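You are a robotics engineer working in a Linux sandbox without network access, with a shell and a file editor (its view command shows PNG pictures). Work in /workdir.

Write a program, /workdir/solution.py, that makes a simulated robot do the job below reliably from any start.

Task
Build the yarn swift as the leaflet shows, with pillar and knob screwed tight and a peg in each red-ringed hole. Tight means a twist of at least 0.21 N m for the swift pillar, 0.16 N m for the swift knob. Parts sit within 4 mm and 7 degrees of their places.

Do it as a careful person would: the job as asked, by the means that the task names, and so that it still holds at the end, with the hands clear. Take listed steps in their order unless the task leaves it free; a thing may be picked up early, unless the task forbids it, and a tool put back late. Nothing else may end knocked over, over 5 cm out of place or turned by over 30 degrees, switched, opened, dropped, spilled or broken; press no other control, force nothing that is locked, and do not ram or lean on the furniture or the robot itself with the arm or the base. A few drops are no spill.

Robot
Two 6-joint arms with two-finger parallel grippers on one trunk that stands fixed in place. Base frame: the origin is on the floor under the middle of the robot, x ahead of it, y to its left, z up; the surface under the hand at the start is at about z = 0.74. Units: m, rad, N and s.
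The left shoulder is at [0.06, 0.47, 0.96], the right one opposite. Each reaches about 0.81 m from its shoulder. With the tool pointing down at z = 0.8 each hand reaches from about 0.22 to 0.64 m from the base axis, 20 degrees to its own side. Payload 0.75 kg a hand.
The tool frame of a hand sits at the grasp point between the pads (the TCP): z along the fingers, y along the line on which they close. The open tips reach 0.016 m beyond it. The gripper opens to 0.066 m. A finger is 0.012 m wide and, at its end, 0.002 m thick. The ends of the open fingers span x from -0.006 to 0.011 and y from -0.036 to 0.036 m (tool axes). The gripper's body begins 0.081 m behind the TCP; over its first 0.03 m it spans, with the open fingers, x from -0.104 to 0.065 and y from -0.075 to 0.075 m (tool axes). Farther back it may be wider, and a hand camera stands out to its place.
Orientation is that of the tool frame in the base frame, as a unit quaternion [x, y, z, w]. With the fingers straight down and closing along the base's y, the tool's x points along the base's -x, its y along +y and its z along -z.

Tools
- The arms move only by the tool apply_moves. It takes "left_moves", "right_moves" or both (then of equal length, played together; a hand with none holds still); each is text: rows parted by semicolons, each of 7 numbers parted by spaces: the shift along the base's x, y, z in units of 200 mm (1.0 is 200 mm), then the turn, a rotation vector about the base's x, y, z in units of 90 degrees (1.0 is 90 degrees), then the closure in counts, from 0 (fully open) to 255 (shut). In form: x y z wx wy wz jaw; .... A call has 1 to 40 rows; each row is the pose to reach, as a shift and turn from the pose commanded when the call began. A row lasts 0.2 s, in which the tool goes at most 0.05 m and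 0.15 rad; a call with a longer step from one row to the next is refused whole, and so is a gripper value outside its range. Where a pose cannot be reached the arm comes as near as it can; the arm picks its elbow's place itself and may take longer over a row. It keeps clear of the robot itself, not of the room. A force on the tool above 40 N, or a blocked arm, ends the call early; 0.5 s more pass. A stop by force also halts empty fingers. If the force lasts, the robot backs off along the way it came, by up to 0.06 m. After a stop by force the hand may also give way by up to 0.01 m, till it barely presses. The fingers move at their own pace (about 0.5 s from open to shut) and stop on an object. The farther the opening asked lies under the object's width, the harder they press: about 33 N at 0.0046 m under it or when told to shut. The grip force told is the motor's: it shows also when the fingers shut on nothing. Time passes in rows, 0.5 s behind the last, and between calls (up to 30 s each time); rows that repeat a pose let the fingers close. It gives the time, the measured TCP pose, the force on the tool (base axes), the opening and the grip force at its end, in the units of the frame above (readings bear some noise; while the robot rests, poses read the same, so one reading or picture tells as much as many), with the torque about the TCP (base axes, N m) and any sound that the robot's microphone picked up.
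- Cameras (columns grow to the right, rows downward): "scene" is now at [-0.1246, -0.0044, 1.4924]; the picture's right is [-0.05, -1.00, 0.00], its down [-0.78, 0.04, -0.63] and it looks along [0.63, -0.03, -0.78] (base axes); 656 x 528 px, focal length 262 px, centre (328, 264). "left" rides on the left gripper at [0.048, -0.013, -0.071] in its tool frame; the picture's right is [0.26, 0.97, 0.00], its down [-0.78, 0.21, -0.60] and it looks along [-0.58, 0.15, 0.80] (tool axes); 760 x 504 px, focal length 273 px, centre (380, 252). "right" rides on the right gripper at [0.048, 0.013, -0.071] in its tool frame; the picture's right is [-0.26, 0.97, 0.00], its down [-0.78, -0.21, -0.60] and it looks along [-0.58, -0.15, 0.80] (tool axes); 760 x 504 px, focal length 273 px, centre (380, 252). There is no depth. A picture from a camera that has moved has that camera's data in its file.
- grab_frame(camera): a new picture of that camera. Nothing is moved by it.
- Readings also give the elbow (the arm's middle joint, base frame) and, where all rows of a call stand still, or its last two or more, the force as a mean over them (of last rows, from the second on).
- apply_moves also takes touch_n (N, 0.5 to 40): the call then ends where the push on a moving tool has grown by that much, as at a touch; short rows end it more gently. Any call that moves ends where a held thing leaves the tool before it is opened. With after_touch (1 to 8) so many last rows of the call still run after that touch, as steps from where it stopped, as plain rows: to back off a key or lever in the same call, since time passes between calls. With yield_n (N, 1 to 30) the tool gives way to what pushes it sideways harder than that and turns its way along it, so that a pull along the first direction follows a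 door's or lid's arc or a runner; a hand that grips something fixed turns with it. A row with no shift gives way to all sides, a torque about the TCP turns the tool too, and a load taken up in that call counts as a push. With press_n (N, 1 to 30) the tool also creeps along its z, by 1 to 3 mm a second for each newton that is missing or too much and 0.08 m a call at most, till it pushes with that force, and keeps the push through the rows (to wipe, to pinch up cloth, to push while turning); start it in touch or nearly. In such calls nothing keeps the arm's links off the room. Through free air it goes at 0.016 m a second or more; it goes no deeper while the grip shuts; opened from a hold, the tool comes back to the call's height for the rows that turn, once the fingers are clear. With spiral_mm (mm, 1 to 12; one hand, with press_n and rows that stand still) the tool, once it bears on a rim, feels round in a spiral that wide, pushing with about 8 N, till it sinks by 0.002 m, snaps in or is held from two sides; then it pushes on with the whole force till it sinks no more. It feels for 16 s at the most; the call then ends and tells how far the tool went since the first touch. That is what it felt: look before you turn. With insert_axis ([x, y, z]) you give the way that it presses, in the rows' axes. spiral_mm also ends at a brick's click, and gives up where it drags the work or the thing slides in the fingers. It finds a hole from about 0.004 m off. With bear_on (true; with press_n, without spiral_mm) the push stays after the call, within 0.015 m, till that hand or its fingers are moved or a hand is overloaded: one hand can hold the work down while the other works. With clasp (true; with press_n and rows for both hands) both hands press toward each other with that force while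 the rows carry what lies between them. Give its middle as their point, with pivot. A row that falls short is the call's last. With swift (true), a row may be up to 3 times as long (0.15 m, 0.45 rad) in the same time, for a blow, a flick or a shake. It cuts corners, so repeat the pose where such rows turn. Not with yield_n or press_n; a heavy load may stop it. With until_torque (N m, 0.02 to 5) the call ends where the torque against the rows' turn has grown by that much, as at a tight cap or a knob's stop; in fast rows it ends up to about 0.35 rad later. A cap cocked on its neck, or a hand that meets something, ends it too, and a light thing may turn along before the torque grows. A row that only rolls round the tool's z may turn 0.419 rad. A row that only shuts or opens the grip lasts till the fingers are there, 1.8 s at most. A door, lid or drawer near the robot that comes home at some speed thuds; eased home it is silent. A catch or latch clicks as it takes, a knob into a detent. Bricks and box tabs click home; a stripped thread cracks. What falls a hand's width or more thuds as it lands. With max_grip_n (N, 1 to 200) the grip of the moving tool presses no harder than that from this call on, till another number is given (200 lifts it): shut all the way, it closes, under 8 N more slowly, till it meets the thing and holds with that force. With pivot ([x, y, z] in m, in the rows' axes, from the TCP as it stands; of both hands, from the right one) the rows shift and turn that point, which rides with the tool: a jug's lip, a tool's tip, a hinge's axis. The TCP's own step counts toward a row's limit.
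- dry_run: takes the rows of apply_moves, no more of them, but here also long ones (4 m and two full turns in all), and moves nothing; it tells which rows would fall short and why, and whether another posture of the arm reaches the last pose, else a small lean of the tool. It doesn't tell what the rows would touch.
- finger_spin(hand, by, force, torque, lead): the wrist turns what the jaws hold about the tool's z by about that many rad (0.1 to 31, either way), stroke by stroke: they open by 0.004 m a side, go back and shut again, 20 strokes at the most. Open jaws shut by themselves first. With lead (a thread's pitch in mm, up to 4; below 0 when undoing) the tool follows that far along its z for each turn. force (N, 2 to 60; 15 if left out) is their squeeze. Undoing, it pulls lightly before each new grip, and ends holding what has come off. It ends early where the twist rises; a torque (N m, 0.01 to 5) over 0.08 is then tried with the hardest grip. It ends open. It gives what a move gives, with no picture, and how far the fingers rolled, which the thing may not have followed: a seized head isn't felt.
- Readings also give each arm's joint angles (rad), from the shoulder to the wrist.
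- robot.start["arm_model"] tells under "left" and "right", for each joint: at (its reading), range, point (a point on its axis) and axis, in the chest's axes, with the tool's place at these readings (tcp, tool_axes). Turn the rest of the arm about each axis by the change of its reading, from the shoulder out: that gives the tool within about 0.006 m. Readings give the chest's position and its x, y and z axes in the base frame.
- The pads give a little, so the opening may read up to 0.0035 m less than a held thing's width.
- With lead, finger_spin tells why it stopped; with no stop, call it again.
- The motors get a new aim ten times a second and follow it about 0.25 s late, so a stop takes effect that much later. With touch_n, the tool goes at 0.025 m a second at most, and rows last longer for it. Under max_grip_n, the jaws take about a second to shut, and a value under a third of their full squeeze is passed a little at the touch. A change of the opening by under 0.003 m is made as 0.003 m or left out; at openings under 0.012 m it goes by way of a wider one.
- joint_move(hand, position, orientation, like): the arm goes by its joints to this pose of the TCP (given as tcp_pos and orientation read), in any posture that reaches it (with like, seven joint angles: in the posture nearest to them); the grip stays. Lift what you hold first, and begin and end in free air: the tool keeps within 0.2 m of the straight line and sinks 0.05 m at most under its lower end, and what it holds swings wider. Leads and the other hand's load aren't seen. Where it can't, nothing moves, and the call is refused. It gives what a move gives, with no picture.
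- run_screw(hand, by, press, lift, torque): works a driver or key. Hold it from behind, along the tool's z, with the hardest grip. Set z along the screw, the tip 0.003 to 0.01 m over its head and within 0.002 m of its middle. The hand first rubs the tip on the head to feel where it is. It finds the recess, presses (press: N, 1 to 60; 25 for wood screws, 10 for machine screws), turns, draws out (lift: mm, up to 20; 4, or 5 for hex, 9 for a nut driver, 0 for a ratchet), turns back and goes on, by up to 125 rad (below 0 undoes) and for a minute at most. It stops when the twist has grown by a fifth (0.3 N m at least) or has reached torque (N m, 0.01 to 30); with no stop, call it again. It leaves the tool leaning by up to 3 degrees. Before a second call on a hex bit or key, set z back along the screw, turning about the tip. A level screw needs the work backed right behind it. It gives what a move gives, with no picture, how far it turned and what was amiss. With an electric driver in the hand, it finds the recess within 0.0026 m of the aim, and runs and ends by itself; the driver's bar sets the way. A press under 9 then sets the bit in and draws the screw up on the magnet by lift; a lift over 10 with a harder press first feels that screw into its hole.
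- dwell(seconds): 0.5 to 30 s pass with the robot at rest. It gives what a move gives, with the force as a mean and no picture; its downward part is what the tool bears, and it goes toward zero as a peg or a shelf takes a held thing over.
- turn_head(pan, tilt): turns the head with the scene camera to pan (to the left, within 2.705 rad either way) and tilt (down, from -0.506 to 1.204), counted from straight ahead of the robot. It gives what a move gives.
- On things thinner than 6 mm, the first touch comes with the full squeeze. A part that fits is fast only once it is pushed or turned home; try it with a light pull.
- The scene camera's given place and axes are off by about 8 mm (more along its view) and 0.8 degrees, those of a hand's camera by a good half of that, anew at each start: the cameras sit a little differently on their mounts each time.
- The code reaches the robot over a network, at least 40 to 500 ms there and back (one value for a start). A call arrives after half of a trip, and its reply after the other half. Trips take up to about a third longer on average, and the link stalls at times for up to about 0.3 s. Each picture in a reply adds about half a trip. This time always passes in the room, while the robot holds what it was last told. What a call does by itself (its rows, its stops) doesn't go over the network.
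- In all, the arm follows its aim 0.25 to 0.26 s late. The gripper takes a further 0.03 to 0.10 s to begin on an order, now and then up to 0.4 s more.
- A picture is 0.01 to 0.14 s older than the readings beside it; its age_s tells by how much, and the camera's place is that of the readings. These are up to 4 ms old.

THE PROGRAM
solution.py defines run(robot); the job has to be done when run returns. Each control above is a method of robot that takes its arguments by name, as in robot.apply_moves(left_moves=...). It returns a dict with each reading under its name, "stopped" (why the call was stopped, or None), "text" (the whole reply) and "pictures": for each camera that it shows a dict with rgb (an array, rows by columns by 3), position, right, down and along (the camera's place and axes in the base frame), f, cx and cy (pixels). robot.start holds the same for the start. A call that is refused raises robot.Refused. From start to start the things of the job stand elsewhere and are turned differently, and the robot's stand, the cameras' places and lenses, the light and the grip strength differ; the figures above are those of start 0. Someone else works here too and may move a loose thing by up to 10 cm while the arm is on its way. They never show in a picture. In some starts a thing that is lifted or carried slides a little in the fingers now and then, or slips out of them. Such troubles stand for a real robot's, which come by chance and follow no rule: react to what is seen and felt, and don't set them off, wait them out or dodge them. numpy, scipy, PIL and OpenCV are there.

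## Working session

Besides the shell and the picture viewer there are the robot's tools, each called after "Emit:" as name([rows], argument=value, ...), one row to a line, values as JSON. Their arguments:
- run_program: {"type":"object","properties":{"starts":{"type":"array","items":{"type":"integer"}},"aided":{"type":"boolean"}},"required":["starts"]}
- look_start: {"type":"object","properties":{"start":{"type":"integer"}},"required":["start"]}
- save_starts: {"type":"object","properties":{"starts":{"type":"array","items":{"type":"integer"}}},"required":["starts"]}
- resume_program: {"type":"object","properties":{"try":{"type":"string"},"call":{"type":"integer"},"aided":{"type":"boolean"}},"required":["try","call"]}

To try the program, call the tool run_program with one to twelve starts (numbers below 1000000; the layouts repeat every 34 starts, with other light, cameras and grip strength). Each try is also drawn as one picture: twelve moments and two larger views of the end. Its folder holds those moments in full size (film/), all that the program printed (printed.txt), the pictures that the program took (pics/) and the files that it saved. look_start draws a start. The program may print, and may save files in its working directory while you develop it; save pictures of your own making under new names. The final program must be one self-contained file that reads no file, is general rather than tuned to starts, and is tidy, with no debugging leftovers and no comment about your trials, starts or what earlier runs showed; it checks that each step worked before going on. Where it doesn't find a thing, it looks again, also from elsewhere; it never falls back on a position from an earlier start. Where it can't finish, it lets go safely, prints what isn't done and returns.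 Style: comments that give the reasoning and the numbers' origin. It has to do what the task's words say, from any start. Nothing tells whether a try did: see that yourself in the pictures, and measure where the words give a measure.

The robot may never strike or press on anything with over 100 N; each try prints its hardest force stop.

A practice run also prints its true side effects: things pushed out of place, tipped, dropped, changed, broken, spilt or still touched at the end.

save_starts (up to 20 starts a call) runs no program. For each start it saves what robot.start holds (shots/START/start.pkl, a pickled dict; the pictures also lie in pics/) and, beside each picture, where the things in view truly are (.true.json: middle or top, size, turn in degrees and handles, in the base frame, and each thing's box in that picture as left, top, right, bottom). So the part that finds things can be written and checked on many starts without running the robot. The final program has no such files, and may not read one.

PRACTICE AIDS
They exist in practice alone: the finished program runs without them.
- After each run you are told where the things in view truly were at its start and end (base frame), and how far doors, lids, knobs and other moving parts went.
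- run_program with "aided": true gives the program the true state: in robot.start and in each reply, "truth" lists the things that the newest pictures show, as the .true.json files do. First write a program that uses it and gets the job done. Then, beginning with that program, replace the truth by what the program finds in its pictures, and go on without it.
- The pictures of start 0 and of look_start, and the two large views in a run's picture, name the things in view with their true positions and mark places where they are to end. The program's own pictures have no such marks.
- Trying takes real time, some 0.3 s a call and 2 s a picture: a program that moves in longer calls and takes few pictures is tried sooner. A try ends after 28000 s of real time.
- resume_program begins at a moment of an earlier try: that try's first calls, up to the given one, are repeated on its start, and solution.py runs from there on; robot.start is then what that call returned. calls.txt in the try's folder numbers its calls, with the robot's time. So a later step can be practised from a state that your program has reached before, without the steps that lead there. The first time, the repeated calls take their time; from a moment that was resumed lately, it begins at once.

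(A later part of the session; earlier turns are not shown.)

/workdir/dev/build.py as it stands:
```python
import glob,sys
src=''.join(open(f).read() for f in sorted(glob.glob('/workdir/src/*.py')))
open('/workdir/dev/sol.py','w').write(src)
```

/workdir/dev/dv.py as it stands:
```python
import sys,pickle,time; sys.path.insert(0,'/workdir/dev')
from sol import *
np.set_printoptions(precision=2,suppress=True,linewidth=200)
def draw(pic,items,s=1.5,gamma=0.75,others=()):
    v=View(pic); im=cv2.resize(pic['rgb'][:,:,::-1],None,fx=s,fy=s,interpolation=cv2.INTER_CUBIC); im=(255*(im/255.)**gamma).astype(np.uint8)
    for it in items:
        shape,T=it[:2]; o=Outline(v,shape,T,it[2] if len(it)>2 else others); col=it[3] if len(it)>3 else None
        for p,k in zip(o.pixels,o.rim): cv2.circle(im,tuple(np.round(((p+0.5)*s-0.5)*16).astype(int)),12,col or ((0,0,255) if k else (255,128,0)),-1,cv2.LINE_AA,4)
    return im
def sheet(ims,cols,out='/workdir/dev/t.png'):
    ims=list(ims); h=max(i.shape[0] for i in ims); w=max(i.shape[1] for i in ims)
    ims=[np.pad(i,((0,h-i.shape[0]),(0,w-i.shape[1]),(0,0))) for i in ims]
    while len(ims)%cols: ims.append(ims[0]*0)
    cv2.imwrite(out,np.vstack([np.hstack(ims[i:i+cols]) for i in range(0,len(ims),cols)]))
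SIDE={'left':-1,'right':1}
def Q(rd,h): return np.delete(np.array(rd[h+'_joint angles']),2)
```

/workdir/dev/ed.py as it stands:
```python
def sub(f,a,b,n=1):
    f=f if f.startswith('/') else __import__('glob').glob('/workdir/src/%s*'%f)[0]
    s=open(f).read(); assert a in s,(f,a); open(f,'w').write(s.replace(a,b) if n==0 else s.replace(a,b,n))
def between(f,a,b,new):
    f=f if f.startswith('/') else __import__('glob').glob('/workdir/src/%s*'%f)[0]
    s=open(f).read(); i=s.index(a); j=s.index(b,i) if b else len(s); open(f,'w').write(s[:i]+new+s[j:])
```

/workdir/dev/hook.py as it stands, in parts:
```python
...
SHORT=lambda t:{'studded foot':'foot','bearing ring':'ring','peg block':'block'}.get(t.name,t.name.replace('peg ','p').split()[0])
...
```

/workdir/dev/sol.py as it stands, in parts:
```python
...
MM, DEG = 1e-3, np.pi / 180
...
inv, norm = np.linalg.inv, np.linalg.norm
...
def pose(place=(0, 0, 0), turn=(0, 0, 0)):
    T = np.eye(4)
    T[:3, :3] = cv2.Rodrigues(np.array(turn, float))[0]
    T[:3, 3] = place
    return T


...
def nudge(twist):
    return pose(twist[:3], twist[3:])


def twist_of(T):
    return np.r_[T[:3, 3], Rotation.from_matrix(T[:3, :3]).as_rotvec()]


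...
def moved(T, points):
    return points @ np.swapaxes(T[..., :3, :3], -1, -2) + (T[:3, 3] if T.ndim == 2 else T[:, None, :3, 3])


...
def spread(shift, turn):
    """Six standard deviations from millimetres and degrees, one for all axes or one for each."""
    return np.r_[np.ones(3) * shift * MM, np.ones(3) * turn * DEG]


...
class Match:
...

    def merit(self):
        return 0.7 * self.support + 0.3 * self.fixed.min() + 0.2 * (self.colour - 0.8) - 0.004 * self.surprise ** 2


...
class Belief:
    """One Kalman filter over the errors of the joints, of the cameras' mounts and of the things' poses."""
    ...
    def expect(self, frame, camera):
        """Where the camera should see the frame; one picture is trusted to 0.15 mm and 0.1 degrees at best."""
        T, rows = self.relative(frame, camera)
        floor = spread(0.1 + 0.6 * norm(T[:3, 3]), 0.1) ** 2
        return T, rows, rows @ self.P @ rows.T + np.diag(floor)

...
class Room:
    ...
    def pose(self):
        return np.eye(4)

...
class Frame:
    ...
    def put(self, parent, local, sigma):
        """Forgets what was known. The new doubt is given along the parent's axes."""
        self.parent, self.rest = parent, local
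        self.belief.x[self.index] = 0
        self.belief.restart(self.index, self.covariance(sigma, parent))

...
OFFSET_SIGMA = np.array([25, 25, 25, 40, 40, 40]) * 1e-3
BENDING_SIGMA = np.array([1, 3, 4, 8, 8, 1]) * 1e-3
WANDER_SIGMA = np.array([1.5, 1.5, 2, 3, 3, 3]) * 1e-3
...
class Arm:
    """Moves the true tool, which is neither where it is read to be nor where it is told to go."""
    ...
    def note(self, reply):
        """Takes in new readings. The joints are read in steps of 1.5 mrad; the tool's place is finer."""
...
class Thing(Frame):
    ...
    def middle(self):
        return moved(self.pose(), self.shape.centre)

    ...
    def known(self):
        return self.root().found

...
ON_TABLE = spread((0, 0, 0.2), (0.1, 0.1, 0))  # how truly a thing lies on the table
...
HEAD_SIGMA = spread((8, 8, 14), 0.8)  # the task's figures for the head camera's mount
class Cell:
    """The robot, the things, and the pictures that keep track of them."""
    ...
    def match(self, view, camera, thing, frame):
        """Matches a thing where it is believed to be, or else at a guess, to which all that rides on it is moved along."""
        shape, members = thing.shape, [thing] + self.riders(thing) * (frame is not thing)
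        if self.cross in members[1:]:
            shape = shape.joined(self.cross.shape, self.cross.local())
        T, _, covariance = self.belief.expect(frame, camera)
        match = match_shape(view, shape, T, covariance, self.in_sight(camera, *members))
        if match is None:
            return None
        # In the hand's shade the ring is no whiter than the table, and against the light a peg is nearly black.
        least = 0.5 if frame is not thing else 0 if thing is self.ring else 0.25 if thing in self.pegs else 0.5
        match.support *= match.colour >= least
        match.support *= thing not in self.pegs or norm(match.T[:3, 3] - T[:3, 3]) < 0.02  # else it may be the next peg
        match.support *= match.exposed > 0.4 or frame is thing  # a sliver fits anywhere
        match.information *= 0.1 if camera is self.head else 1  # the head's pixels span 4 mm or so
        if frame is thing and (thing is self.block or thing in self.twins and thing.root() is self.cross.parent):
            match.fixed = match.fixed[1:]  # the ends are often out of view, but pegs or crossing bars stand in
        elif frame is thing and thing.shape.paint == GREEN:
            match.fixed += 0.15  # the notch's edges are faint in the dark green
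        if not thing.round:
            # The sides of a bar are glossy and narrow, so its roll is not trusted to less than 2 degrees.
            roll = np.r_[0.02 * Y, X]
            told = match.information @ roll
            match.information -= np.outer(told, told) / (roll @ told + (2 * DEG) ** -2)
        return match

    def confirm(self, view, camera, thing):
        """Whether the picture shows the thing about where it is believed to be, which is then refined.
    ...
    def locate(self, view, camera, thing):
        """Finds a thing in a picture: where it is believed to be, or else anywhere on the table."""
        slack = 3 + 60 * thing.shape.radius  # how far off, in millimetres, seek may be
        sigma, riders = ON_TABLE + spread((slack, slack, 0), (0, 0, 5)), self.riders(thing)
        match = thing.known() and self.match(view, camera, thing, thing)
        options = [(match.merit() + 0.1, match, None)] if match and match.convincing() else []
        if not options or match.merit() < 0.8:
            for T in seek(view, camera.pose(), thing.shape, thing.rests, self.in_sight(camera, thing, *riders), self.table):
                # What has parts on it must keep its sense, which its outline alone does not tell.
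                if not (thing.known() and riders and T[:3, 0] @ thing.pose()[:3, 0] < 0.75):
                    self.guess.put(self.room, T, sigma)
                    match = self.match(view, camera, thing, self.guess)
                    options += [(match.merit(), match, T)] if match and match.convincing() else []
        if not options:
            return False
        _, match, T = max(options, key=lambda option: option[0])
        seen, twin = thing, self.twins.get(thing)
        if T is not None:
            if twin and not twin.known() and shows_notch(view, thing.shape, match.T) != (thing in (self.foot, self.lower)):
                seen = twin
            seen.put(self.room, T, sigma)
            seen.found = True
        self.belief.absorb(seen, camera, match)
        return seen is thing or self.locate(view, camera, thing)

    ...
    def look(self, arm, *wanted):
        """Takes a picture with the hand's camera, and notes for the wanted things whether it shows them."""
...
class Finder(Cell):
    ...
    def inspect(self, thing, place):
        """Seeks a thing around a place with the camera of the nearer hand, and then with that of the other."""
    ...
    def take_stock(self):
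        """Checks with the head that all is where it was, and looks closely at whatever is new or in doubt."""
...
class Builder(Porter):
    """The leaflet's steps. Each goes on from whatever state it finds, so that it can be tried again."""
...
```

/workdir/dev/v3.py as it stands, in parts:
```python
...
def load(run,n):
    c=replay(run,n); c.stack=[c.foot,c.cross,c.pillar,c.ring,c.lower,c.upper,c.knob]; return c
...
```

```bash
cd /workdir/dev; export OMP_NUM_THREADS=1; cat > ini.py <<'E'
"""perception regression over the first phase of all recorded tries"""
from dv import *
import sol,glob,json,os
from hook import SHORT
LAY=pickle.load(open('/workdir/dev/layouts.pkl','rb'))
def truth(n):
    out={}
    for f in glob.glob('/workdir/shots/%d/pics/*.true.json'%(n%34)):
        tr=json.load(open(f)); tr=tr if isinstance(tr,list) else tr['things']
        for t in tr:
            k={'studded swift foot':'foot','cross foot':'cross','bearing ring':'ring','swift knob':'knob','peg block':'block'}.get(t['name'])
            if t['name']=='swift arm': k='lower' if t['tilt']<90 else 'upper'
            if k: out[k]=np.array(t['centre'][:2])
    return out
class R:
    Refused=KeyError
ZS=[]
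m0=Cell.match
def match(s,v,cam,t,fr):
    m=m0(s,v,cam,t,fr)
    if m and m.support>.8 and m.fixed.min()>.6 and fr is t and cam is not s.head: ZS.append(m.surprise)
    return m
Cell.match=match
def errs(c,tr): return {k:(getattr(c,k).pose()[:2,3]-v)*1000 for k,v in tr.items() if getattr(c,k).known()}
def go(run,stop=None):
    start,tape=pickle.load(open('/workdir/dev/ini/%s.pkl'%run,'rb')); r=R(); r.start=start; c=Builder(r); tr=truth(int(run.split('start')[1])); ZS.clear(); first=True; txt=''
    c.go=lambda *a:None; c.park=lambda *a:None; Arm.grip=lambda *a:None; pics=0; e0={}
    for i,(n,k,o) in enumerate(tape):
        if n in('joint_move','apply_moves'):
            for a in c.arms:
                if k.get('hand')==a.name or a.name+'_moves' in k: a.note(o)
        if n!='grab_frame': continue
        r.grab_frame=lambda camera:o; pics+=1
        if stop==i+1: return c,o['pictures'][k['camera']]
        if k['camera']=='scene':
            if first:
                class Done(Exception): pass
                def find(t): raise Done()
                c.find=find
                try: c.take_stock()
                except Done: pass
                first=False; e0=errs(c,tr); h0=c.belief.x[c.head.index]/HEAD_SIGMA; s0=np.sqrt(np.diag(c.belief.P)[c.head.index])/HEAD_SIGMA
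                txt+=' headmiss:'+','.join(SHORT(t) for t in c.things if not t.known()) if not all(t.known() for t in c.things) else ''
                bad=[k for k,v in e0.items() if norm(v)>70]; txt+=' HEADBAD:'+','.join(bad) if bad else ''
            continue
        arm=getattr(c,k['camera']); p=moved(arm.pose(),.17*Z)
        ts=[t for t in c.things if t.known() and not t.sure and t is not c.leaflet]
        t=min(ts,key=lambda t:norm(t.middle()-p),default=None)
        if t is None or norm(t.middle()-p)>.12:
            t=next((t for t in c.things if not t.known() and t is not c.leaflet),None)
            if t is None: c.look(arm); continue
        arms=c.arms; vp=sol.viewing_posture; sol.viewing_posture=lambda a,*_:np.zeros(6) if a is arm else None
        c.inspect(t,p); sol.viewing_posture=vp
    e1=errs(c,tr); bad=[k for k,v in e1.items() if norm(v)>30]; txt+=' **BAD:'+','.join(bad) if bad else ''
    un=[SHORT(t) for t in c.things if not t.sure and t is not c.leaflet]; txt+=' unsure:'+','.join(un) if un else ''
    med=lambda e:np.median(list(e.values()),0).round() if e else ''
    if e0: print('%-13s'%run,'pics',pics,'first',med(e0),'last',med(e1),'zmax %.1f rms %.1f'%(max(ZS),np.sqrt(np.mean(np.square(ZS)))),'head z',((h0-c.belief.x[c.head.index]/HEAD_SIGMA)/s0).round(1),txt,flush=True)
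    return c
if __name__=='__main__':
    for run in sys.argv[1:]: go(run)
E
cat > ini.sh <<'E'
cd /workdir; python3 dev/build.py; cd dev; export OMP_NUM_THREADS=1
ls ini | sed 's/.pkl//' | grep -v 035_ | xargs -n4 -P2 python3 ini.py 2>&1 | sort > ${1:-i1.txt}
E
time bash ini.sh i0.txt; cat i0.txt
```

```text
034_start36   pics 9 first [-16.   2.] last [-5.  1.] zmax 3.0 rms 1.5 head z [-0.1  0.7 -1.9 -0.7 -0.1 -0.3] 
034_start40   pics 9 first [12. -6.] last [-1. -5.] zmax 3.6 rms 1.9 head z [ 0.5 -0.8  1.9  0.7 -0.3 -0.7] 
034_start42   pics 9 first [-9.  4.] last [-4.  3.] zmax 1.6 rms 0.9 head z [-0.4  0.2 -1.  -0.5  0.3 -0.1] 
034_start54   pics 9 first [  6. -12.] last [-6. -3.] zmax 4.1 rms 2.0 head z [ 0.2 -0.8  1.5  0.7  1.2  0.6] 
036_start37   pics 11 first [5. 6.] last [ 2. -1.] zmax 3.4 rms 1.5 head z [-1.1 -0.8 -0.2 -0.2 -0.3  0. ]  HEADBAD:ring **BAD:ring unsure:ring
036_start39   pics 9 first [-24.  18.] last [-10.   7.] zmax 9.1 rms 3.0 head z [-1.1  1.1 -2.9 -1.  -0.4  0.8] 
036_start43   pics 9 first [-17. -10.] last [-4. -2.] zmax 5.2 rms 2.0 head z [-0.4  0.5 -2.1 -1.   1.5 -0. ] 
036_start44   pics 9 first [-19.   5.] last [-2. -3.] zmax 4.2 rms 2.0 head z [-1.3  0.9 -3.3 -1.1 -0.  -0.1] 
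036_start50   pics 9 first [2. 5.] last [1. 4.] zmax 2.7 rms 1.2 head z [-0.4 -0.1  0.2  0.2  0.2  0.5] 
036_start70   pics 9 first [-13.  -4.] last [-3. -1.] zmax 2.6 rms 1.5 head z [-0.   0.6 -1.1 -0.5  0.5  0.4] 
036_start88   pics 9 first [-2. -4.] last [-8. -1.] zmax 2.9 rms 1.3 head z [ 0.2 -0.9  0.2 -0.2  0.2 -0.5] 
037_start104  pics 9 first [-1. -5.] last [-1. -2.] zmax 2.6 rms 1.4 head z [ 0.3 -0.1  0.1  0.   0.2  0.4] 
037_start49   pics 9 first [-13.   6.] last [-1.  4.] zmax 3.9 rms 1.8 head z [-0.2  0.  -3.4 -1.4 -0.4  0. ] 
037_start53   pics 9 first [-29.  13.] last [-2.  7.] zmax 8.0 rms 3.2 head z [-1.5  1.5 -3.5 -0.9  0.7  2.5] 
037_start62   pics 9 first [-9. -6.] last [ 3. -4.] zmax 2.8 rms 1.6 head z [-0.4  0.  -2.1 -0.9  0.8  2. ] 
037_start71   pics 9 first [-27.   5.] last [-4.  9.] zmax 4.0 rms 2.1 head z [-0.9  0.8 -4.2 -1.7  0.8  0.2]  headmiss:ring
038_start55   pics 9 first [ 6. 12.] last [ 2. -5.] zmax 4.0 rms 1.8 head z [-1.1  0.1  1.4  0.6 -1.6 -1.3] 
038_start58   pics 9 first [-1.  4.] last [-3.  1.] zmax 2.1 rms 1.1 head z [-0.3 -0.1  0.1  0.1 -0.1 -0.3] 
038_start63   pics 9 first [-7. -2.] last [ 2. -1.] zmax 3.3 rms 1.5 head z [-0.2  0.7 -0.8 -0.1  0.6  2. ] 
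038_start64   pics 9 first [-2.  1.] last [ 2. -2.] zmax 2.3 rms 0.9 head z [-0.5  0.5 -0.   0.4  0.3  1.7] 
038_start67   pics 9 first [-1. -6.] last [ 2. -5.] zmax 6.8 rms 2.3 head z [ 0.2 -0.1 -0.7 -0.3  0.   0.5] 
038_start96   pics 9 first [-23.  -8.] last [-1. -2.] zmax 5.4 rms 2.3 head z [ 0.1  0.5 -4.1 -1.9  0.7  0.5] 
039_start68   pics 9 first [-11.  -3.] last [-1. -2.] zmax 2.9 rms 1.2 head z [ 0.2  0.6 -1.4 -0.5 -0.1  0.6] 
039_start72   pics 9 first [1. 2.] last [ 3. -0.] zmax 2.3 rms 1.1 head z [-0.1 -0.1 -1.  -0.5 -0.4 -1.3]  headmiss:ring
039_start73   pics 13 first [-22.  -5.] last [-6.  1.] zmax 6.3 rms 2.9 head z [ 0.2  0.7 -3.2 -1.2  0.4 -0.4]  unsure:upper
039_start74   pics 9 first [-15. -13.] last [-10.  -8.] zmax 2.9 rms 1.6 head z [ 0.2  0.1 -0.6 -0.4  0.5  0.1] 
039_start76   pics 9 first [-10.   2.] last [-4.  2.] zmax 2.0 rms 1.0 head z [-0.1  0.5 -0.9 -0.2  0.1 -0.3] 
039_start77   pics 9 first [-40.  -4.] last [-11.  -6.] zmax 7.8 rms 3.6 head z [ 0.1  0.5 -4.7 -2.5 -0.2 -0.3]  **BAD:lower
039_start89   pics 9 first [ 6. -7.] last [ 1. -8.] zmax 2.8 rms 1.2 head z [ 0.  -0.1  1.3  0.5 -0.3 -1.4] 
real	2m24.922s
user	4m30.789s
sys	0m7.900s
```

```bash
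cd /workdir/dev; export OMP_NUM_THREADS=1; python3 - <<'E'
from ed import *
sub('30','''    def merit(self):''','''    def discount(self, expected, covariance, share, doubts):
        """Weighs the picture by a share only, and allows that it is off by each of the twists in doubts."""
        stiffness, drift = inv(covariance), twist_of(inv(expected) @ self.T)
        pull, self.information = share * (stiffness + self.information) @ drift, share * self.information
        for twist in doubts:
            kept = np.eye(6) - np.outer(self.information @ twist, twist) / (twist @ self.information @ twist + 1)
            pull, self.information = kept @ pull, kept @ self.information
        self.T = self.T @ nudge(np.linalg.solve(stiffness + self.information, pull) - drift)

    def merit(self):''')
sub('50',"""        match.information *= 0.1 if camera is self.head else 1  # the head's pixels span 4 mm or so
""","")
between('50',"        if not thing.round:\n            # The sides","        return match\n\n    def confirm","""        # The sides of a bar are glossy and narrow, so its roll is not trusted to less than 2 degrees.
        doubts = [np.r_[0.02 * Y, X] * 2 * DEG] * (not thing.round)
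        if camera is self.head:
            # Its pixels span 4 mm or so, and blur makes things look some per cent larger, and so nearer.
            doubts.append(np.r_[0.1 * inv(T)[:3, 3], 0, 0, 0])
        match.discount(T, covariance, 0.1 if camera is self.head else 1, doubts)
""")
sub('/workdir/dev/ini.py',"    return out\nclass R","""    for k,name in dict(foot='studded foot',cross='cross foot',lower='lower arm',upper='upper arm',ring='bearing ring',knob='knob',block='peg block').items():
        if k not in out and name in LAY[n%34][1]: out[k]=LAY[n%34][1][name][:2,3]
    return out
class R""")
sub('/workdir/dev/ini.py',"if norm(v)>30]","if norm(v)>50]")
sub('/workdir/dev/ini.py',"    if e0: print","    print")
E
time bash ini.sh i1.txt; cat i1.txt
```

```text
034_start36   pics 9 first [-16.   3.] last [-5.  2.] zmax 3.2 rms 1.5 head z [ 0.4  0.5 -0.5 -1.  -0.4  0.1] 
034_start40   pics 9 first [15. -8.] last [ 2. -7.] zmax 5.0 rms 2.4 head z [ 0.4 -0.8 -0.4  0.8 -0.1 -0.3] 
034_start42   pics 9 first [-15.   7.] last [-5.  3.] zmax 2.4 rms 1.2 head z [-0.6  0.3  1.2 -1.1 -0.3  1. ] 
034_start54   pics 9 first [ 16. -10.] last [-2. -4.] zmax 6.5 rms 3.4 head z [-0.4 -1.4 -0.2  0.9  1.   0.6]  headmiss:block,p1,p2,p3,p4
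036_start35   pics 9 first [-7. 12.] last [-5.  5.] zmax 3.2 rms 1.8 head z [ 0.6 -0.1  0.7 -0.3 -1.8 -0.9] 
036_start37   pics 11 first [16.  0.] last [ 4. -3.] zmax 3.4 rms 1.7 head z [-1.1 -1.7  0.   0.1  0.  -0.8]  HEADBAD:ring **BAD:ring unsure:ring
036_start39   pics 9 first [-25.  21.] last [-9.  6.] zmax 7.1 rms 3.2 head z [-1.2  0.9 -0.1 -1.2 -0.   2.4] 
036_start41   pics 9 first [-33.   6.] last [-5.  2.] zmax 6.4 rms 3.1 head z [-0.6  0.9 -0.2 -1.7  0.2  2.3]  unsure:knob
036_start43   pics 9 first [-25.  -4.] last [-5. -1.] zmax 5.4 rms 2.3 head z [-0.6  0.8  0.5 -1.5  0.8  0.4] 
036_start44   pics 9 first [-19.  13.] last [-1. -3.] zmax 4.4 rms 2.1 head z [-1.   0.8 -0.6 -1.3 -1.   1.7] 
036_start47   pics 12 first [ 0. 30.] last [11. 13.] zmax 5.0 rms 2.3 head z [-1.3  0.   0.3 -1.1 -1.1  0.6]  headmiss:pillar **BAD:knob
036_start50   pics 9 first [ 1. 11.] last [1. 7.] zmax 2.3 rms 1.3 head z [-0.4  0.2  1.2  0.4  0.1  1.3] 
036_start56   pics 9 first [-48. -12.] last [-36. -12.] zmax 5.5 rms 2.7 head z [-0.2  0.6 -1.4 -1.2  0.6  2.5]  unsure:cross
036_start59   pics 9 first [2. 2.] last [ 6. -2.] zmax 3.4 rms 1.5 head z [-0.6  0.5  1.7 -0.3 -0.1  1.3] 
036_start70   pics 9 first [-9. -9.] last [-2. -2.] zmax 2.8 rms 1.4 head z [-0.   0.2 -0.8 -0.4  0.9  0.6] 
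036_start88   pics 9 first [-2. -3.] last [-8. -1.] zmax 2.8 rms 1.4 head z [ 0.3 -0.7  0.2 -0.1 -0.2 -0.9] 
037_start104  pics 9 first [ -1. -11.] last [-1. -4.] zmax 2.6 rms 1.6 head z [ 0.4 -0.1 -0.7 -0.   0.7 -0.1] 
037_start45   pics 9 first [-8.  8.] last [5. 1.] zmax 3.3 rms 1.6 head z [-0.5  0.8 -0.2 -0.6 -0.2  1.5] 
037_start46   pics 9 first [  9. -17.] last [11. -1.] zmax 4.5 rms 2.1 head z [ 0.8  0.1  0.7 -0.2  1.7 -0.9] 
037_start48   pics 9 first [-3.  5.] last [0. 6.] zmax 2.6 rms 1.5 head z [ 0.4 -0.   0.6 -0.5 -0.2  1. ] 
037_start49   pics 9 first [-11.   8.] last [1. 4.] zmax 3.7 rms 1.8 head z [-0.   0.2 -2.3 -0.9 -0.8  1.3] 
037_start51   pics 9 first [ 3. -1.] last [5. 2.] zmax 1.4 rms 0.8 head z [-0.2  0.3 -0.4  0.3  0.6  0.5] 
037_start52   pics 17 first [-41. -11.] last [-23. -14.] zmax 3.8 rms 1.7 head z [-0.1  0.4 -2.  -1.3  0.4 -0.9]  headmiss:lower,pillar **BAD:knob
037_start53   pics 9 first [-39.  18.] last [ 2. 18.] zmax 6.8 rms 3.8 head z [-0.2  0.8 -0.4 -0.8  0.8  4.7]  unsure:lower
037_start61   pics 9 first [-12.   9.] last [-5. -5.] zmax 3.5 rms 1.7 head z [-0.4  0.1  1.1 -0.2 -0.8  2.6] 
037_start62   pics 9 first [ 1. -5.] last [ 6. -4.] zmax 2.6 rms 1.6 head z [-0.1 -0.1 -1.  -0.3  0.3  1.9] 
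037_start71   pics 9 first [-41.  24.] last [-5. 12.] zmax 4.8 rms 2.5 head z [-0.5  1.5 -0.7 -2.  -0.3  1.5]  headmiss:knob,ring
037_start93   pics 9 first [14.  4.] last [14.  4.] zmax 3.0 rms 1.4 head z [-0.4 -0.  -1.2 -0.   0.5  1.2] 
038_start55   pics 9 first [ 8. 15.] last [ 2. -5.] zmax 5.0 rms 2.1 head z [-1.6 -0.1  1.5  0.4 -1.2 -0.2] 
038_start57   pics 9 first [-1.  2.] last [3. 1.] zmax 2.4 rms 1.3 head z [-0.1 -0.1 -1.5 -0.3  0.   1.3] 
038_start58   pics 9 first [-4. 10.] last [-3.  2.] zmax 2.2 rms 1.3 head z [-0.2 -0.1  1.3 -0.2 -0.7  0.2] 
038_start60   pics 9 first [-12. -33.] last [ -9. -16.] zmax 4.4 rms 1.7 head z [ 0.9 -0.1 -1.8 -0.3  1.4 -0.3] 
038_start63   pics 9 first [-6. -3.] last [ 4. -1.] zmax 3.4 rms 1.6 head z [-0.1  0.4 -0.7 -0.4  0.6  1.8] 
038_start64   pics 9 first [-0. -0.] last [ 3. -2.] zmax 2.7 rms 1.1 head z [-0.2 -0.1 -1.1  0.1  0.   2.6] 
038_start65   pics 9 first [-14.  10.] last [-11.   5.] zmax 3.4 rms 1.6 head z [-0.6 -0.3 -1.7 -0.4 -0.   2.1] 
038_start66   pics 9 first [-19.  21.] last [-1. 18.] zmax 6.9 rms 2.4 head z [ 0.2  0.8  0.5 -1.4 -0.8  1.9] 
038_start67   pics 9 first [ -8. -14.] last [-2. -6.] zmax 2.8 rms 1.4 head z [ 0.3  0.1 -1.2 -0.6  0.9  0.2] 
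038_start82   pics 9 first [ 8. 11.] last [3. 6.] zmax 2.7 rms 1.5 head z [-0.1 -0.4 -1.7  0.1 -0.3  0.6] 
038_start86   pics 31 first [-27. -14.] last [-23. -13.] zmax 2.9 rms 1.2 head z [ 0.1  0.1  0.8 -0.3  0.5  1. ]  headmiss:lower HEADBAD:knob **BAD:knob
038_start96   pics 9 first [-20. -13.] last [ 0. -4.] zmax 4.7 rms 2.2 head z [ 0.5  0.5 -2.4 -1.6  0.7 -0.1] 
039_start100  pics 11 first [36. 11.] last [12. 10.] zmax 4.8 rms 2.1 head z [-0.6 -1.1 -0.4  1.1  0.5 -2.6]  headmiss:lower
039_start120  pics 19 first [-22.  -6.] last [-22. -13.] zmax 2.2 rms 1.2 head z [-0.2 -0.1  1.2  0.  -0.6 -0.5]  headmiss:lower **BAD:knob
039_start68   pics 9 first [-8.  1.] last [-1. -1.] zmax 2.3 rms 1.1 head z [ 0.1  0.5 -0.  -0.3 -0.4  0.6] 
039_start69   pics 9 first [-11.  11.] last [-8.  3.] zmax 2.9 rms 1.6 head z [ 0.7  0.   2.9 -0.5 -2.4 -2.2] 
039_start72   pics 9 first [-2. 11.] last [3. 2.] zmax 3.4 rms 1.3 head z [-0.3  0.3 -0.1 -0.5 -1.  -0.1]  headmiss:ring
039_start73   pics 13 first [-25.   3.] last [0. 5.] zmax 6.7 rms 2.5 head z [-0.1  1.1  0.2 -1.9  0.6  1.3] 
039_start74   pics 9 first [-24.  -3.] last [-11.  -8.] zmax 3.3 rms 1.9 head z [ 0.   0.3  2.1 -1.   0.2  0.4] 
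039_start75   pics 9 first [-12.  -5.] last [-1. -1.] zmax 2.8 rms 1.7 head z [-0.2  0.1 -1.2 -0.9  0.8  1.8] 
039_start76   pics 9 first [-7.  5.] last [-4.  3.] zmax 1.5 rms 0.9 head z [-0.   0.5  0.2 -0.1 -0.2  0.5] 
039_start77   pics 9 first [-41.  -4.] last [-19.  -2.] zmax 7.3 rms 3.4 head z [-0.3 -0.  -0.4 -1.9  0.9  0.8]  **BAD:lower
039_start89   pics 9 first [18. -9.] last [ 3. -8.] zmax 3.0 rms 1.7 head z [-0.3 -0.5 -1.3  1.2  0.2 -1.6] 
039_start91   pics 9 first [-13.  16.] last [-0.  5.] zmax 4.6 rms 2.4 head z [-0.3  0.4  1.  -0.9 -1.3  1.1]  headmiss:lower,upper **BAD:lower,upper
real	2m42.880s
user	4m52.908s
sys	0m7.842s
```

```bash
cd /workdir/dev; export OMP_NUM_THREADS=1; cat > v7.py <<'E'
from ini import *
import ini
np.set_printoptions(linewidth=200,precision=1,suppress=True)
m1=Cell.match; a0=Belief.absorb; C=[]
def match(s,v,cam,t,fr):
    m=m1(s,v,cam,t,fr); C[:]=[s]
    if m and (m.support>.5): print('    %s %s%s %d/%d z%.1f'%('H' if cam is s.head else cam.parent.name[0],'?'*(fr is not t),SHORT(t),m.support*100,m.fixed.min()*100,m.surprise),twist_of(inv(s.belief.expect(fr,cam)[0])@m.T)/spread(1,1))
    return m
def absorb(b,fr,cam,m):
    a0(b,fr,cam,m)
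    if C:
        c=C[0]; x=b.x; a=cam.parent if cam is not c.head else c.left
        print('        -> head',x[c.head.index]/HEAD_SIGMA,a.name[0],x[a.offset]/OFFSET_SIGMA,'bend',x[a.bending]/BENDING_SIGMA,'wan',x[a.wander]/WANDER_SIGMA)
Cell.match=match; Belief.absorb=absorb
go(sys.argv[1])
E
python3 v7.py 039_start77 | head -70
```

```text
    H ?leaflet 71/58 z4.7 [  8.6 -32.4  22.6  -1.1   1.4   3.6]
    H ?leaflet 58/44 z1.6 [ 7.9  2.8 -2.5  0.2  0.3  1.3]
    H ?leaflet 100/98 z1.6 [ 7.7 11.1  4.3  0.3 -0.2  5. ]
    H ?leaflet 100/98 z1.5 [ 6.2 10.2  4.   0.3 -0.2  4.8]
        -> head [-0.1  0.1 -0.  -0.3 -0.2  0.2] l [0. 0. 0. 0. 0. 0.] bend [0. 0. 0. 0. 0. 0.] wan [0. 0. 0. 0. 0. 0.]
    H ?foot 100/95 z1.2 [ 2.2  1.1  0.   0.  -0.  -0.6]
    H ?foot 86/76 z1.3 [-0.4 -3.1 -2.2 -0.1 -0.  -0.2]
    H ?foot 100/94 z1.1 [-1.3 -2.3 -0.1 -0.   0.  -1. ]
    H ?foot 88/79 z1.4 [ 1.9  2.  -1.1  0.  -0.  -0.1]
        -> head [-0.   0.2 -0.  -0.3 -0.2  0.2] l [0. 0. 0. 0. 0. 0.] bend [0. 0. 0. 0. 0. 0.] wan [0. 0. 0. 0. 0. 0.]
    H ?cross 99/95 z1.5 [ 3.9  2.1 -0.7 -0.  -0.  -0.4]
    H ?cross 99/95 z1.7 [-7.3 -0.7  1.3  0.1  0.1  0.9]
    H ?cross 99/95 z1.6 [-6.8 -1.6  0.5  0.1  0.1  0.7]
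    H ?cross 99/95 z1.4 [ 2.8  2.6 -1.4  0.  -0.   0.1]
        -> head [-0.   0.2 -0.2 -0.3 -0.1  0.2] l [0. 0. 0. 0. 0. 0.] bend [0. 0. 0. 0. 0. 0.] wan [0. 0. 0. 0. 0. 0.]
    H ?lower 90/83 z1.0 [ 3.5 -1.  -0.1 -0.  -0.  -1. ]
    H ?lower 97/94 z4.5 [-62.9  -1.2  -2.6  -0.1   0.2  -1. ]
    H ?lower 90/86 z1.0 [-5.3 -1.4 -0.4  0.  -0.   1.1]
    H ?lower 95/92 z3.1 [41.2 -0.2 -1.2  0.  -0.2 -0.4]
        -> head [-0.   0.2 -0.2 -0.3 -0.   0.3] l [0. 0. 0. 0. 0. 0.] bend [0. 0. 0. 0. 0. 0.] wan [0. 0. 0. 0. 0. 0.]
    H ?lower 68/52 z1.4 [-18.2  -0.5  -0.9  -0.    0.1  -0.3]
    H ?lower 66/45 z2.4 [-33.5  -1.2  -1.8  -0.1   0.1  -0.3]
    H ?lower 95/92 z3.1 [41.  -0.2 -1.3  0.1 -0.1 -0.6]
        -> head [-0.1  0.5 -0.6 -0.5 -0.1  0.1] l [0. 0. 0. 0. 0. 0.] bend [0. 0. 0. 0. 0. 0.] wan [0. 0. 0. 0. 0. 0.]
    H upper 94/93 z0.8 [-0.1  0.1 -0.1 -0.  -0.  -0. ]
        -> head [-0.1  0.6 -0.6 -0.4 -0.1  0.1] l [0. 0. 0. 0. 0. 0.] bend [0. 0. 0. 0. 0. 0.] wan [0. 0. 0. 0. 0. 0.]
    H ?block 93/90 z0.9 [ 1.3  3.1 -1.   0.1  0.1 -0.4]
    H ?block 92/88 z1.0 [ 2.   3.7 -1.   0.1  0.  -1.2]
    H ?block 96/93 z1.0 [ 6.6  1.8 -2.6 -0.  -0.1 -0.3]
    H ?block 95/93 z0.9 [ 5.3 -0.1 -2.7 -0.  -0.1 -1. ]
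        -> head [-0.1  0.5 -0.8 -0.4 -0.2  0.1] l [0. 0. 0. 0. 0. 0.] bend [0. 0. 0. 0. 0. 0.] wan [0. 0. 0. 0. 0. 0.]
    H ?pillar 100/93 z1.0 [-0.4  2.7 -1.   2.   0.  -0. ]
    H ?pillar 77/71 z1.6 [ 2.4  3.5  2.6  2.  -0.  -0. ]
    H ?pillar 54/51 z0.4 [-2.2  0.3 -1.   0.   0.   0. ]
    H ?pillar 52/48 z0.3 [ 0.7  0.7 -0.3  0.  -0.   0. ]
    H ?pillar 50/46 z0.7 [ 2.8  1.9  0.2  0.1  0.  -0.1]
        -> head [-0.1  0.5 -0.8 -0.4 -0.2  0.1] l [0. 0. 0. 0. 0. 0.] bend [0. 0. 0. 0. 0. 0.] wan [0. 0. 0. 0. 0. 0.]
    H ?knob 100/94 z0.5 [ 0.8 -1.   1.   0.  -0.1 -0.1]
    H ?knob 100/94 z0.4 [ 0.6 -0.9  1.2 -0.  -0.  -0. ]
    H ?knob 100/93 z0.5 [ 1.1 -1.7  1.8 -0.1  0.   0. ]
    H ?knob 100/94 z0.3 [-0.5  0.4  0.7  0.   0.  -0. ]
        -> head [-0.1  0.5 -0.7 -0.4 -0.2  0. ] l [0. 0. 0. 0. 0. 0.] bend [0. 0. 0. 0. 0. 0.] wan [0. 0. 0. 0. 0. 0.]
    H ?ring 74/69 z0.4 [-1.6  0.6  0.5 -0.   0.   0. ]
    H ?ring 74/73 z0.6 [-0.1  2.2 -0.9  0.   0.   0.1]
    H ?ring 79/74 z0.7 [ 0.9  2.2 -1.   0.   0.   0.1]
    H ?ring 78/77 z0.2 [-0.8  0.   0.3 -0.   0.   0. ]
        -> head [-0.1  0.5 -0.7 -0.4 -0.2  0. ] l [0. 0. 0. 0. 0. 0.] bend [0. 0. 0. 0. 0. 0.] wan [0. 0. 0. 0. 0. 0.]
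    l foot 86/76 z3.9 [-41.1  12.1   1.    1.5   2.1  -1.8]
        -> head [-0.3  0.4 -0.7 -0.4 -0.1  0.2] l [ 1.9 -1.1  1.1  0.1  1.1  1.4] bend [ 0.  -0.6  0.5  0.   0.1  0. ] wan [ 0.1 -0.1  0.1  0.   0.1  0.1]
    l lower 93/88 z2.9 [ 1.   1.8 -1.1  0.4  0.9 -0.9]
        -> head [-0.4  0.3 -0.5 -0.3  0.   0.2] l [ 2.2 -1.4  1.7 -0.1  0.5  1.9] bend [ 0.  -0.8  0.9 -0.   0.   0. ] wan [ 0.1 -0.1  0.1 -0.   0.   0.1]
    l block 97/97 z3.2 [-0.3 13.2  0.7  0.   0.1 -1.8]
        -> head [ 0.2  0.8 -1.1  0.1 -0.3  0.6] l [ 2.5 -1.5  1.9 -0.2  0.4  2.4] bend [ 0.  -0.8  1.  -0.   0.   0. ] wan [ 0.2 -0.1  0.2 -0.   0.   0.2]
    l pillar 90/87 z1.5 [-0.4  0.7  1.5  3.8 -0.1 -0. ]
        -> head [ 0.3  0.7 -1.  -0.  -0.3  0.5] l [ 2.6 -1.5  2.  -0.2  0.3  2.4] bend [ 0.  -0.8  1.  -0.   0.   0. ] wan [ 0.2 -0.1  0.2 -0.   0.   0.2]
    l p3 100/12 z0.9 [ 0.7 -0.2  0.2 -0.1  0.7  0.1]
    l p2 100/86 z1.4 [ 0.3  0.6  0.4 -1.3  0.2  0. ]
        -> head [ 0.3  0.7 -1.   0.  -0.3  0.5] l [ 2.6 -1.5  2.  -0.2  0.3  2.5] bend [ 0.  -0.8  1.  -0.   0.   0. ] wan [ 0.2 -0.1  0.2 -0.   0.   0.2]
    l p1 100/91 z0.8 [ 0.   0.6  0.1 -0.7 -0.1 -0. ]
        -> head [ 0.3  0.7 -1.   0.  -0.3  0.5] l [ 2.6 -1.5  2.  -0.2  0.3  2.5] bend [ 0.  -0.8  1.  -0.   0.   0. ] wan [ 0.2 -0.1  0.2 -0.   0.   0.2]
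    r cross 97/108 z4.6 [34.7  0.8 -4.9  1.3  1.1 -3.3]
        -> head [ 0.3  0.7 -0.9  0.3 -0.5 -0.6] r [-0.5 -1.3  1.5 -0.3  0.  -2. ] bend [ 0.  -0.8  0.7  0.   0.   0. ] wan [-0.  -0.1  0.1 -0.   0.  -0.2]
    r upper 92/85 z2.4 [-2.2  4.3 -1.8  1.  -0.7 -0.4]
        -> head [ 0.7  0.6 -0.7  0.3 -0.8 -0.7] r [-0.7 -1.4  1.9  0.3 -0.1 -2.6] bend [ 0.  -0.8  0.9 -0.  -0.   0. ] wan [-0.  -0.1  0.2  0.  -0.  -0.2]
    r lower 54/16 z2.7 [ 7.3 -7.8 -0.7 -0.6 -0.4  0.8]
    r ?lower 93/96 z4.5 [-24.  -25.6   4.5   0.5   0.6  -3.8]
        -> head [ 0.5  0.7 -0.7  0.3 -0.7 -0.5] r [-1.  -1.6  2.5  0.6 -0.3 -2.8] bend [ 0.  -0.9  1.4  0.3  0.2  0. ] wan [-0.1  0.3  0.4  0.4  0.2  0.1]
    r upper 99/97 z6.9 [-13.4  22.5   3.2   1.5  -0.5   0.4]
    r upper 99/97 z5.9 [-12.9  21.4   4.1   0.6  -0.8   0.2]
    r foot 75/52 z6.2 [-13.4  21.2  -8.3   1.4  -0.1   0. ]Traceback (most recent call last):
  File "/workdir/dev/v7.py", line 15, in <module>
    go(sys.argv[1])
    ~~^^^^^^^^^^^^^
  File "/workdir/dev/ini.py", line 59, in go
    print('%-13s'%run,'pics',pics,'first',med(e0),'last',med(e1),'zmax %.1f rms %.1f'%(max(ZS),np.sqrt(np.mean(np.square(ZS)))),'head z',((h0-c.belief.x[c.head.index]/HEAD_SIGMA)/s0).round(1),txt,flush=True)
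    ~~~~~^^^^^^^^^^^^^^^^^^^^^^^^^^^^^^^^^^^^^^^^^^^^^^^^^^^^^^^^^^^^^^^^^^^^^^^^^^^^^^^^^^^^^^^^^^^^^^^^^^^^^^^^^^^^^^^^^^^^^^^^^^^^^^^^^^^^^^^^^^^^^^^^^^^^^^^^^^^^^^^^^^^^^^^^^^^^^^^^^^^^^^^^^^^^^^^^^^^^^^
BrokenPipeError: [Errno 32] Broken pipe
Exception ignored on flushing sys.stdout:
BrokenPipeError: [Errno 32] Broken pipe
```

```bash
cd /workdir/dev; export OMP_NUM_THREADS=1; python3 - <<'E'
from ed import *
sub('50',"            seen.put(self.room, T, sigma)\n","            # The guess came from this very picture, so it tells nothing about where the camera is.\n            seen.put(self.room, T, ON_TABLE + spread((200, 200, 0), (0, 0, 60)))\n")
E
time bash ini.sh i2.txt; cat i2.txt
```

```text
034_start36   pics 9 first [-16.   5.] last [-1.  1.] zmax 1.9 rms 1.1 head z [ 0.1  0.3 -0.1 -0.8 -0.3  0.2] 
034_start40   pics 9 first [13. -4.] last [-3. -4.] zmax 2.8 rms 1.4 head z [ 0.3 -0.7  0.3  0.6 -0.1 -0.5] 
034_start42   pics 9 first [-9.  6.] last [-3.  2.] zmax 1.5 rms 0.9 head z [-0.4  0.1  0.8 -0.6 -0.2  0.3] 
034_start54   pics 9 first [ 11. -13.] last [-10.   1.] zmax 3.0 rms 1.3 head z [ 0.3 -0.6 -0.4  1.3  0.9  1.1]  headmiss:block,p1,p2,p3,p4
036_start35   pics 9 first [ 5. 11.] last [-5.  0.] zmax 3.7 rms 1.6 head z [ 0.1 -0.4  0.2  0.5 -1.1 -0.6] 
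036_start37   pics 11 first [5. 8.] last [ 2. -4.] zmax 2.3 rms 1.3 head z [-0.4 -0.1  0.1 -0.2 -0.6 -0.9]  HEADBAD:ring **BAD:ring unsure:ring
036_start39   pics 9 first [-22.  20.] last [4. 1.] zmax 4.0 rms 1.6 head z [-0.7  0.9  0.3 -1.2 -1.1  0.8] 
036_start41   pics 9 first [-28.  -0.] last [3. 1.] zmax 3.1 rms 1.4 head z [ 0.1  0.8  0.3 -1.3  0.3  1.1] 
036_start43   pics 9 first [-28.  -7.] last [-2. -0.] zmax 2.5 rms 1.3 head z [-0.2  0.6  1.  -1.5  0.5  0.2] 
036_start44   pics 9 first [-6. 10.] last [ 2. -6.] zmax 3.5 rms 1.4 head z [-0.3 -0.2  0.  -0.9 -1.  -0. ] 
036_start47   pics 12 first [ 4. 17.] last [12.  9.] zmax 2.1 rms 1.4 head z [-0.2  0.2 -0.  -0.5 -0.5 -0.5]  HEADBAD:knob **BAD:knob
036_start50   pics 9 first [ 1. 11.] last [-0.  5.] zmax 2.3 rms 1.1 head z [-0.1 -0.   0.9  0.2 -0.3  0.6] 
036_start56   pics 9 first [-46. -12.] last [-28.  -9.] zmax 2.6 rms 1.4 head z [ 0.2  0.6 -0.1 -1.   0.2  0.8] 
036_start59   pics 9 first [ 4. -5.] last [9. 1.] zmax 2.8 rms 1.3 head z [-0.2  0.4  1.5 -0.2  0.3  0.2] 
036_start70   pics 9 first [-11.  -8.] last [-1. -1.] zmax 2.9 rms 1.3 head z [ 0.   0.3 -0.3 -0.5  0.6  0.3] 
036_start88   pics 9 first [-1. -3.] last [-9.  0.] zmax 2.7 rms 1.3 head z [ 0.3 -0.6  0.3 -0.  -0.  -0.6] 
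037_start104  pics 9 first [-17.  -4.] last [-1. -1.] zmax 2.3 rms 1.3 head z [ 0.4  0.2 -0.1 -1.   0.3  0.3] 
037_start45   pics 9 first [-4.  8.] last [ 8. -0.] zmax 2.0 rms 1.1 head z [-0.4  0.5  0.2 -0.5 -0.2  0.6] 
037_start46   pics 9 first [ 12. -11.] last [9. 6.] zmax 3.7 rms 1.5 head z [ 0.6  0.1  0.6  0.2  1.  -0.7] 
037_start48   pics 9 first [1. 3.] last [-1.  8.] zmax 3.0 rms 1.8 head z [ 0.4 -0.1  0.5 -0.1  0.1  0.5] 
037_start49   pics 9 first [-15.   9.] last [ 4. -1.] zmax 3.0 rms 1.4 head z [-0.1  0.3 -1.2 -1.  -0.7  0.9] 
037_start51   pics 9 first [1. 2.] last [5. 2.] zmax 1.5 rms 0.9 head z [-0.2  0.3 -0.2 -0.   0.2  0.3] 
037_start52   pics 17 first [-40. -14.] last [-21. -14.] zmax 2.2 rms 1.4 head z [-0.3  0.3 -1.7 -0.9 -0.3 -0.5]  headmiss:lower,pillar **BAD:knob unsure:pillar
037_start53   pics 9 first [-31.  21.] last [  5. -10.] zmax 2.8 rms 1.6 head z [-0.9  1.3 -0.9 -1.6 -1.5  0.3] 
037_start61   pics 9 first [-9.  4.] last [ -1. -13.] zmax 1.9 rms 1.2 head z [-0.5  0.   0.3 -0.6 -0.8  0.2] 
037_start62   pics 9 first [ 1. -1.] last [ 6. -4.] zmax 2.6 rms 1.6 head z [-0.2 -0.2 -0.3 -0.2  0.   1.3] 
037_start71   pics 9 first [-37.  21.] last [1. 1.] zmax 2.7 rms 1.4 head z [-0.4  1.   0.5 -1.9 -0.7  0.1]  headmiss:ring
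037_start93   pics 9 first [12. -1.] last [10.  1.] zmax 2.7 rms 1.2 head z [-0.3  0.  -0.5 -0.   0.4  0.7] 
038_start55   pics 9 first [12. 10.] last [ 1. -9.] zmax 3.1 rms 1.3 head z [-0.9 -0.1  0.3  0.6 -1.  -0.7] 
038_start57   pics 9 first [-18.   8.] last [4. 1.] zmax 2.5 rms 1.3 head z [-0.4  0.5 -1.5 -1.  -0.3  0.9] 
038_start58   pics 9 first [-0. 10.] last [-4.  0.] zmax 2.3 rms 1.1 head z [-0.3 -0.1  0.9  0.1 -0.5  0.2] 
038_start60   pics 9 first [-20. -31.] last [ -9. -10.] zmax 2.9 rms 1.1 head z [ 0.9  0.2 -0.7 -0.7  1.  -0.1] 
038_start63   pics 9 first [-5.  0.] last [ 5. -1.] zmax 3.5 rms 1.5 head z [-0.   0.3 -0.4 -0.3  0.   0.9] 
038_start64   pics 9 first [-1. -1.] last [ 2. -3.] zmax 1.9 rms 1.0 head z [ 0.  -0.1 -0.7 -0.  -0.2  1.2] 
038_start65   pics 9 first [-13.  12.] last [-13.   4.] zmax 2.8 rms 1.3 head z [-0.6 -0.4 -0.7 -0.2 -0.3  0.7] 
038_start66   pics 9 first [-9. 21.] last [ 7. 12.] zmax 3.3 rms 1.4 head z [-0.3  0.5  0.5 -0.8 -0.6  0.5] 
038_start67   pics 9 first [-18. -11.] last [ 1. -4.] zmax 8.2 rms 2.5 head z [ 0.5  0.4 -0.4 -1.1  0.3 -0.4] 
038_start82   pics 9 first [ 5. 14.] last [2. 6.] zmax 2.7 rms 1.4 head z [-0.4 -0.4 -1.  -0.  -0.3  0.3] 
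038_start86   pics 31 first [-24.  -8.] last [-22. -12.] zmax 3.0 rms 1.2 head z [-0.  -0.1  0.5 -0.2 -0.1  0.6]  headmiss:lower,pillar **BAD:knob
038_start96   pics 9 first [-18.  -9.] last [ 5. -4.] zmax 2.7 rms 1.4 head z [ 0.5  0.5 -1.  -1.3  0.1 -0.4] 
039_start100  pics 11 first [31.  9.] last [ 8. 12.] zmax 3.3 rms 1.2 head z [ 0.1 -0.6 -0.3  1.   0.2 -0.4]  headmiss:lower
039_start120  pics 19 first [-25.   0.] last [-22. -13.] zmax 4.0 rms 1.2 head z [-0.2 -0.2  0.3 -0.1 -0.8 -0.3]  headmiss:lower **BAD:knob
039_start68   pics 9 first [-6. -5.] last [ 1. -2.] zmax 1.9 rms 0.9 head z [ 0.3  0.3  0.1 -0.3  0.   0.4] 
039_start69   pics 9 first [-9.  9.] last [-5.  1.] zmax 2.5 rms 1.2 head z [ 0.6 -0.   1.4 -0.3 -1.3 -1.5] 
039_start72   pics 9 first [1. 8.] last [ 3. -0.] zmax 1.5 rms 0.9 head z [-0.2  0.1  0.3 -0.2 -0.6 -0.3]  headmiss:ring
039_start73   pics 13 first [-25.  -1.] last [6. 4.] zmax 3.1 rms 1.2 head z [ 0.1  1.1 -0.  -1.5  0.5  0.8] 
039_start74   pics 9 first [-14.  -2.] last [-3. -7.] zmax 2.7 rms 1.6 head z [ 0.2 -0.1  1.4 -0.6 -0.2  0.1] 
039_start75   pics 9 first [-7. -4.] last [2. 1.] zmax 3.5 rms 1.6 head z [ 0.1  0.1 -0.6 -0.3  0.4  1.2] 
039_start76   pics 9 first [1. 4.] last [-3.  2.] zmax 1.3 rms 0.9 head z [ 0.   0.2  0.1  0.3 -0.1  0.1] 
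039_start77   pics 9 first [-49.  -3.] last [-1. -1.] zmax 2.8 rms 1.3 head z [-0.3  1.4 -0.8 -2.5  0.2 -0.4] 
039_start89   pics 9 first [-2. -9.] last [ 1. -8.] zmax 2.8 rms 1.3 head z [-0.1  0.2 -1.1 -0.1  0.1 -1.1] 
039_start91   pics 9 first [-5. 15.] last [5. 0.] zmax 5.7 rms 1.8 head z [-0.1  0.4  0.6 -0.3 -1.  -0.4]  headmiss:lower,upper **BAD:lower,upper
real	2m34.866s
user	4m49.274s
sys	0m7.198s
```

```bash
cd /workdir/dev; export OMP_NUM_THREADS=1; cat > v8.py <<'E'
from ini import *
ims=[]
for run in sys.argv[1:]:
    tape=pickle.load(open('ini/%s.pkl'%run,'rb'))[1]; ks=[i+1 for i,e in enumerate(tape) if e[0]=='grab_frame']
    pic=tape[ks[0]-1][2]['pictures']['scene']; c,_=go(run,ks[1]); back=inv(c.head.pose())
    im=draw(pic,[(t.shape,back@t.pose()) for t in c.things if t.known() and t not in c.pegs],2,1)[330:740,200:1150]; cv2.putText(im,run,(5,20),0,.7,(0,0,255),2); ims.append(im)
sheet(ims,2)
E
python3 v8.py 034_start54 036_start37 036_start47 037_start52 039_start100 039_start120 039_start91 037_start71; python3 v7.py 038_start67 | grep -v '^    H' | grep -A2 -B6 'z[5-9]' | cut -c1-170 | head -40
```

```text
        -> head [-0.4 -0.4 -0.2 -0.1 -1.1  0.9] l [-0.6 -0.   0.1 -0.1 -0.2 -0.5] bend [ 0. -0.  0.  0. -0. -0.] wan [-0. -0.  0. -0. -0. -0.]
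    l pillar 93/91 z2.8 [ 1.5  0.7 -8.5  0.5  0.1 -0.6]
        -> head [-0.5 -0.6  0.   0.1 -0.7  1.4] l [-0.1  0.4 -0.8 -0.3 -0.3 -0.1] bend [ 0.   0.6 -0.3 -0.   0.   0. ] wan [ 0.1 -0.3 -0.4  0.1 -0.1 -0. ]
    l foot 95/96 z3.5 [-2.  -3.7 -0.7 -0.3  0.6  0.5]
        -> head [-0.4 -0.6  0.2  0.1 -0.6  1.5] l [-0.4  0.6 -1.4  0.2  0.1 -0.8] bend [ 0.   1.  -0.5 -0.1  0.   0. ] wan [ 0.3 -0.5 -0.5  0.4 -0.1 -0.1]
    l block 51/93 z4.0 [ 1.4 -2.4  3.5 -0.3 -0.3 -0. ]
    l p1 90/86 z8.2 [-9.8 -4.2  1.9 -0.   0.1 -0.4]
    l p1 100/90 z4.5 [-10.1  -4.4   1.2   1.6   0.4   0. ]
        -> head [-0.5 -0.6  0.3  0.  -0.6  1.2] l [-0.1  0.3 -1.  -0.1  0.  -0.3] bend [ 0.   1.  -0.3 -0.1  0.  -0. ] wan [ 0.2 -0.6 -0.6  0.6 -0.1  0. ]
    l knob 93/86 z0.8 [ 0.4  1.1 -0.5  0.  -0.1 -2. ]
        -> head [-0.5 -0.6  0.3 -0.  -0.6  1.2] l [-0.   0.2 -1.1 -0.1  0.1 -0.2] bend [ 0.   1.1 -0.3 -0.1  0.  -0. ] wan [ 0.2 -0.7 -0.6  0.5 -0.1  0. ]
    l ring 92/78 z0.3 [ 0.   0.2  0.1  0.  -0.  -1.2]
        -> head [-0.5 -0.6  0.3 -0.  -0.6  1.2] l [-0.   0.2 -1.1 -0.1  0.1 -0.2] bend [ 0.   1.1 -0.3 -0.1  0.  -0. ] wan [ 0.3 -0.7 -0.6  0.5 -0.1  0. ]
    l knob 100/97 z0.7 [-0.6  0.2 -0.3 -0.   0.1  1. ]
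        -> head [-0.5 -0.6  0.3 -0.  -0.6  1.3] l [-0.   0.1 -1.1 -0.1  0.1 -0.2] bend [ 0.   1.2 -0.3  0.   0.  -0. ] wan [ 0.3 -0.5 -0.4  0.5 -0.1 -0. ]
    l block 83/97 z6.4 [-4.6 -2.3  4.1 -0.5 -0.2 -0.2]
    l block 96/96 z3.3 [-5.5 -1.6  4.7 -0.2 -0.7  0.6]
        -> head [-0.5 -0.6  0.3 -0.  -0.7  1.1] l [ 0.   0.1 -0.9 -0.1  0.  -0.1] bend [ 0.   1.1 -0.2  0.2  0.  -0. ] wan [ 0.1 -0.5 -0.4  0.7 -0.1  0.3]
    l pillar 89/87 z0.6 [ 0.1 -0.2  0.  -0.1  0.  -0. ]
        -> head [-0.5 -0.6  0.3 -0.  -0.7  1.1] l [ 0.   0.1 -0.9 -0.1  0.  -0.1] bend [ 0.   1.1 -0.2  0.1  0.  -0. ] wan [ 0.1 -0.5 -0.4  0.7 -0.1  0.2]
    l p1 100/77 z5.8 [ 5.1 -0.2 -1.8 -1.5  0.5 -0.2]
    l p1 100/78 z2.7 [ 5.2 -0.3 -2.7 -1.2  0.5 -0.1]
        -> head [-0.5 -0.5  0.3 -0.1 -0.7  1.1] l [ 0.1 -0.  -0.8 -0.1 -0.  -0. ] bend [ 0.   1.1 -0.2  0.1  0.  -0. ] wan [ 0.1 -0.5 -0.4  0.8 -0.1  0.3]
```

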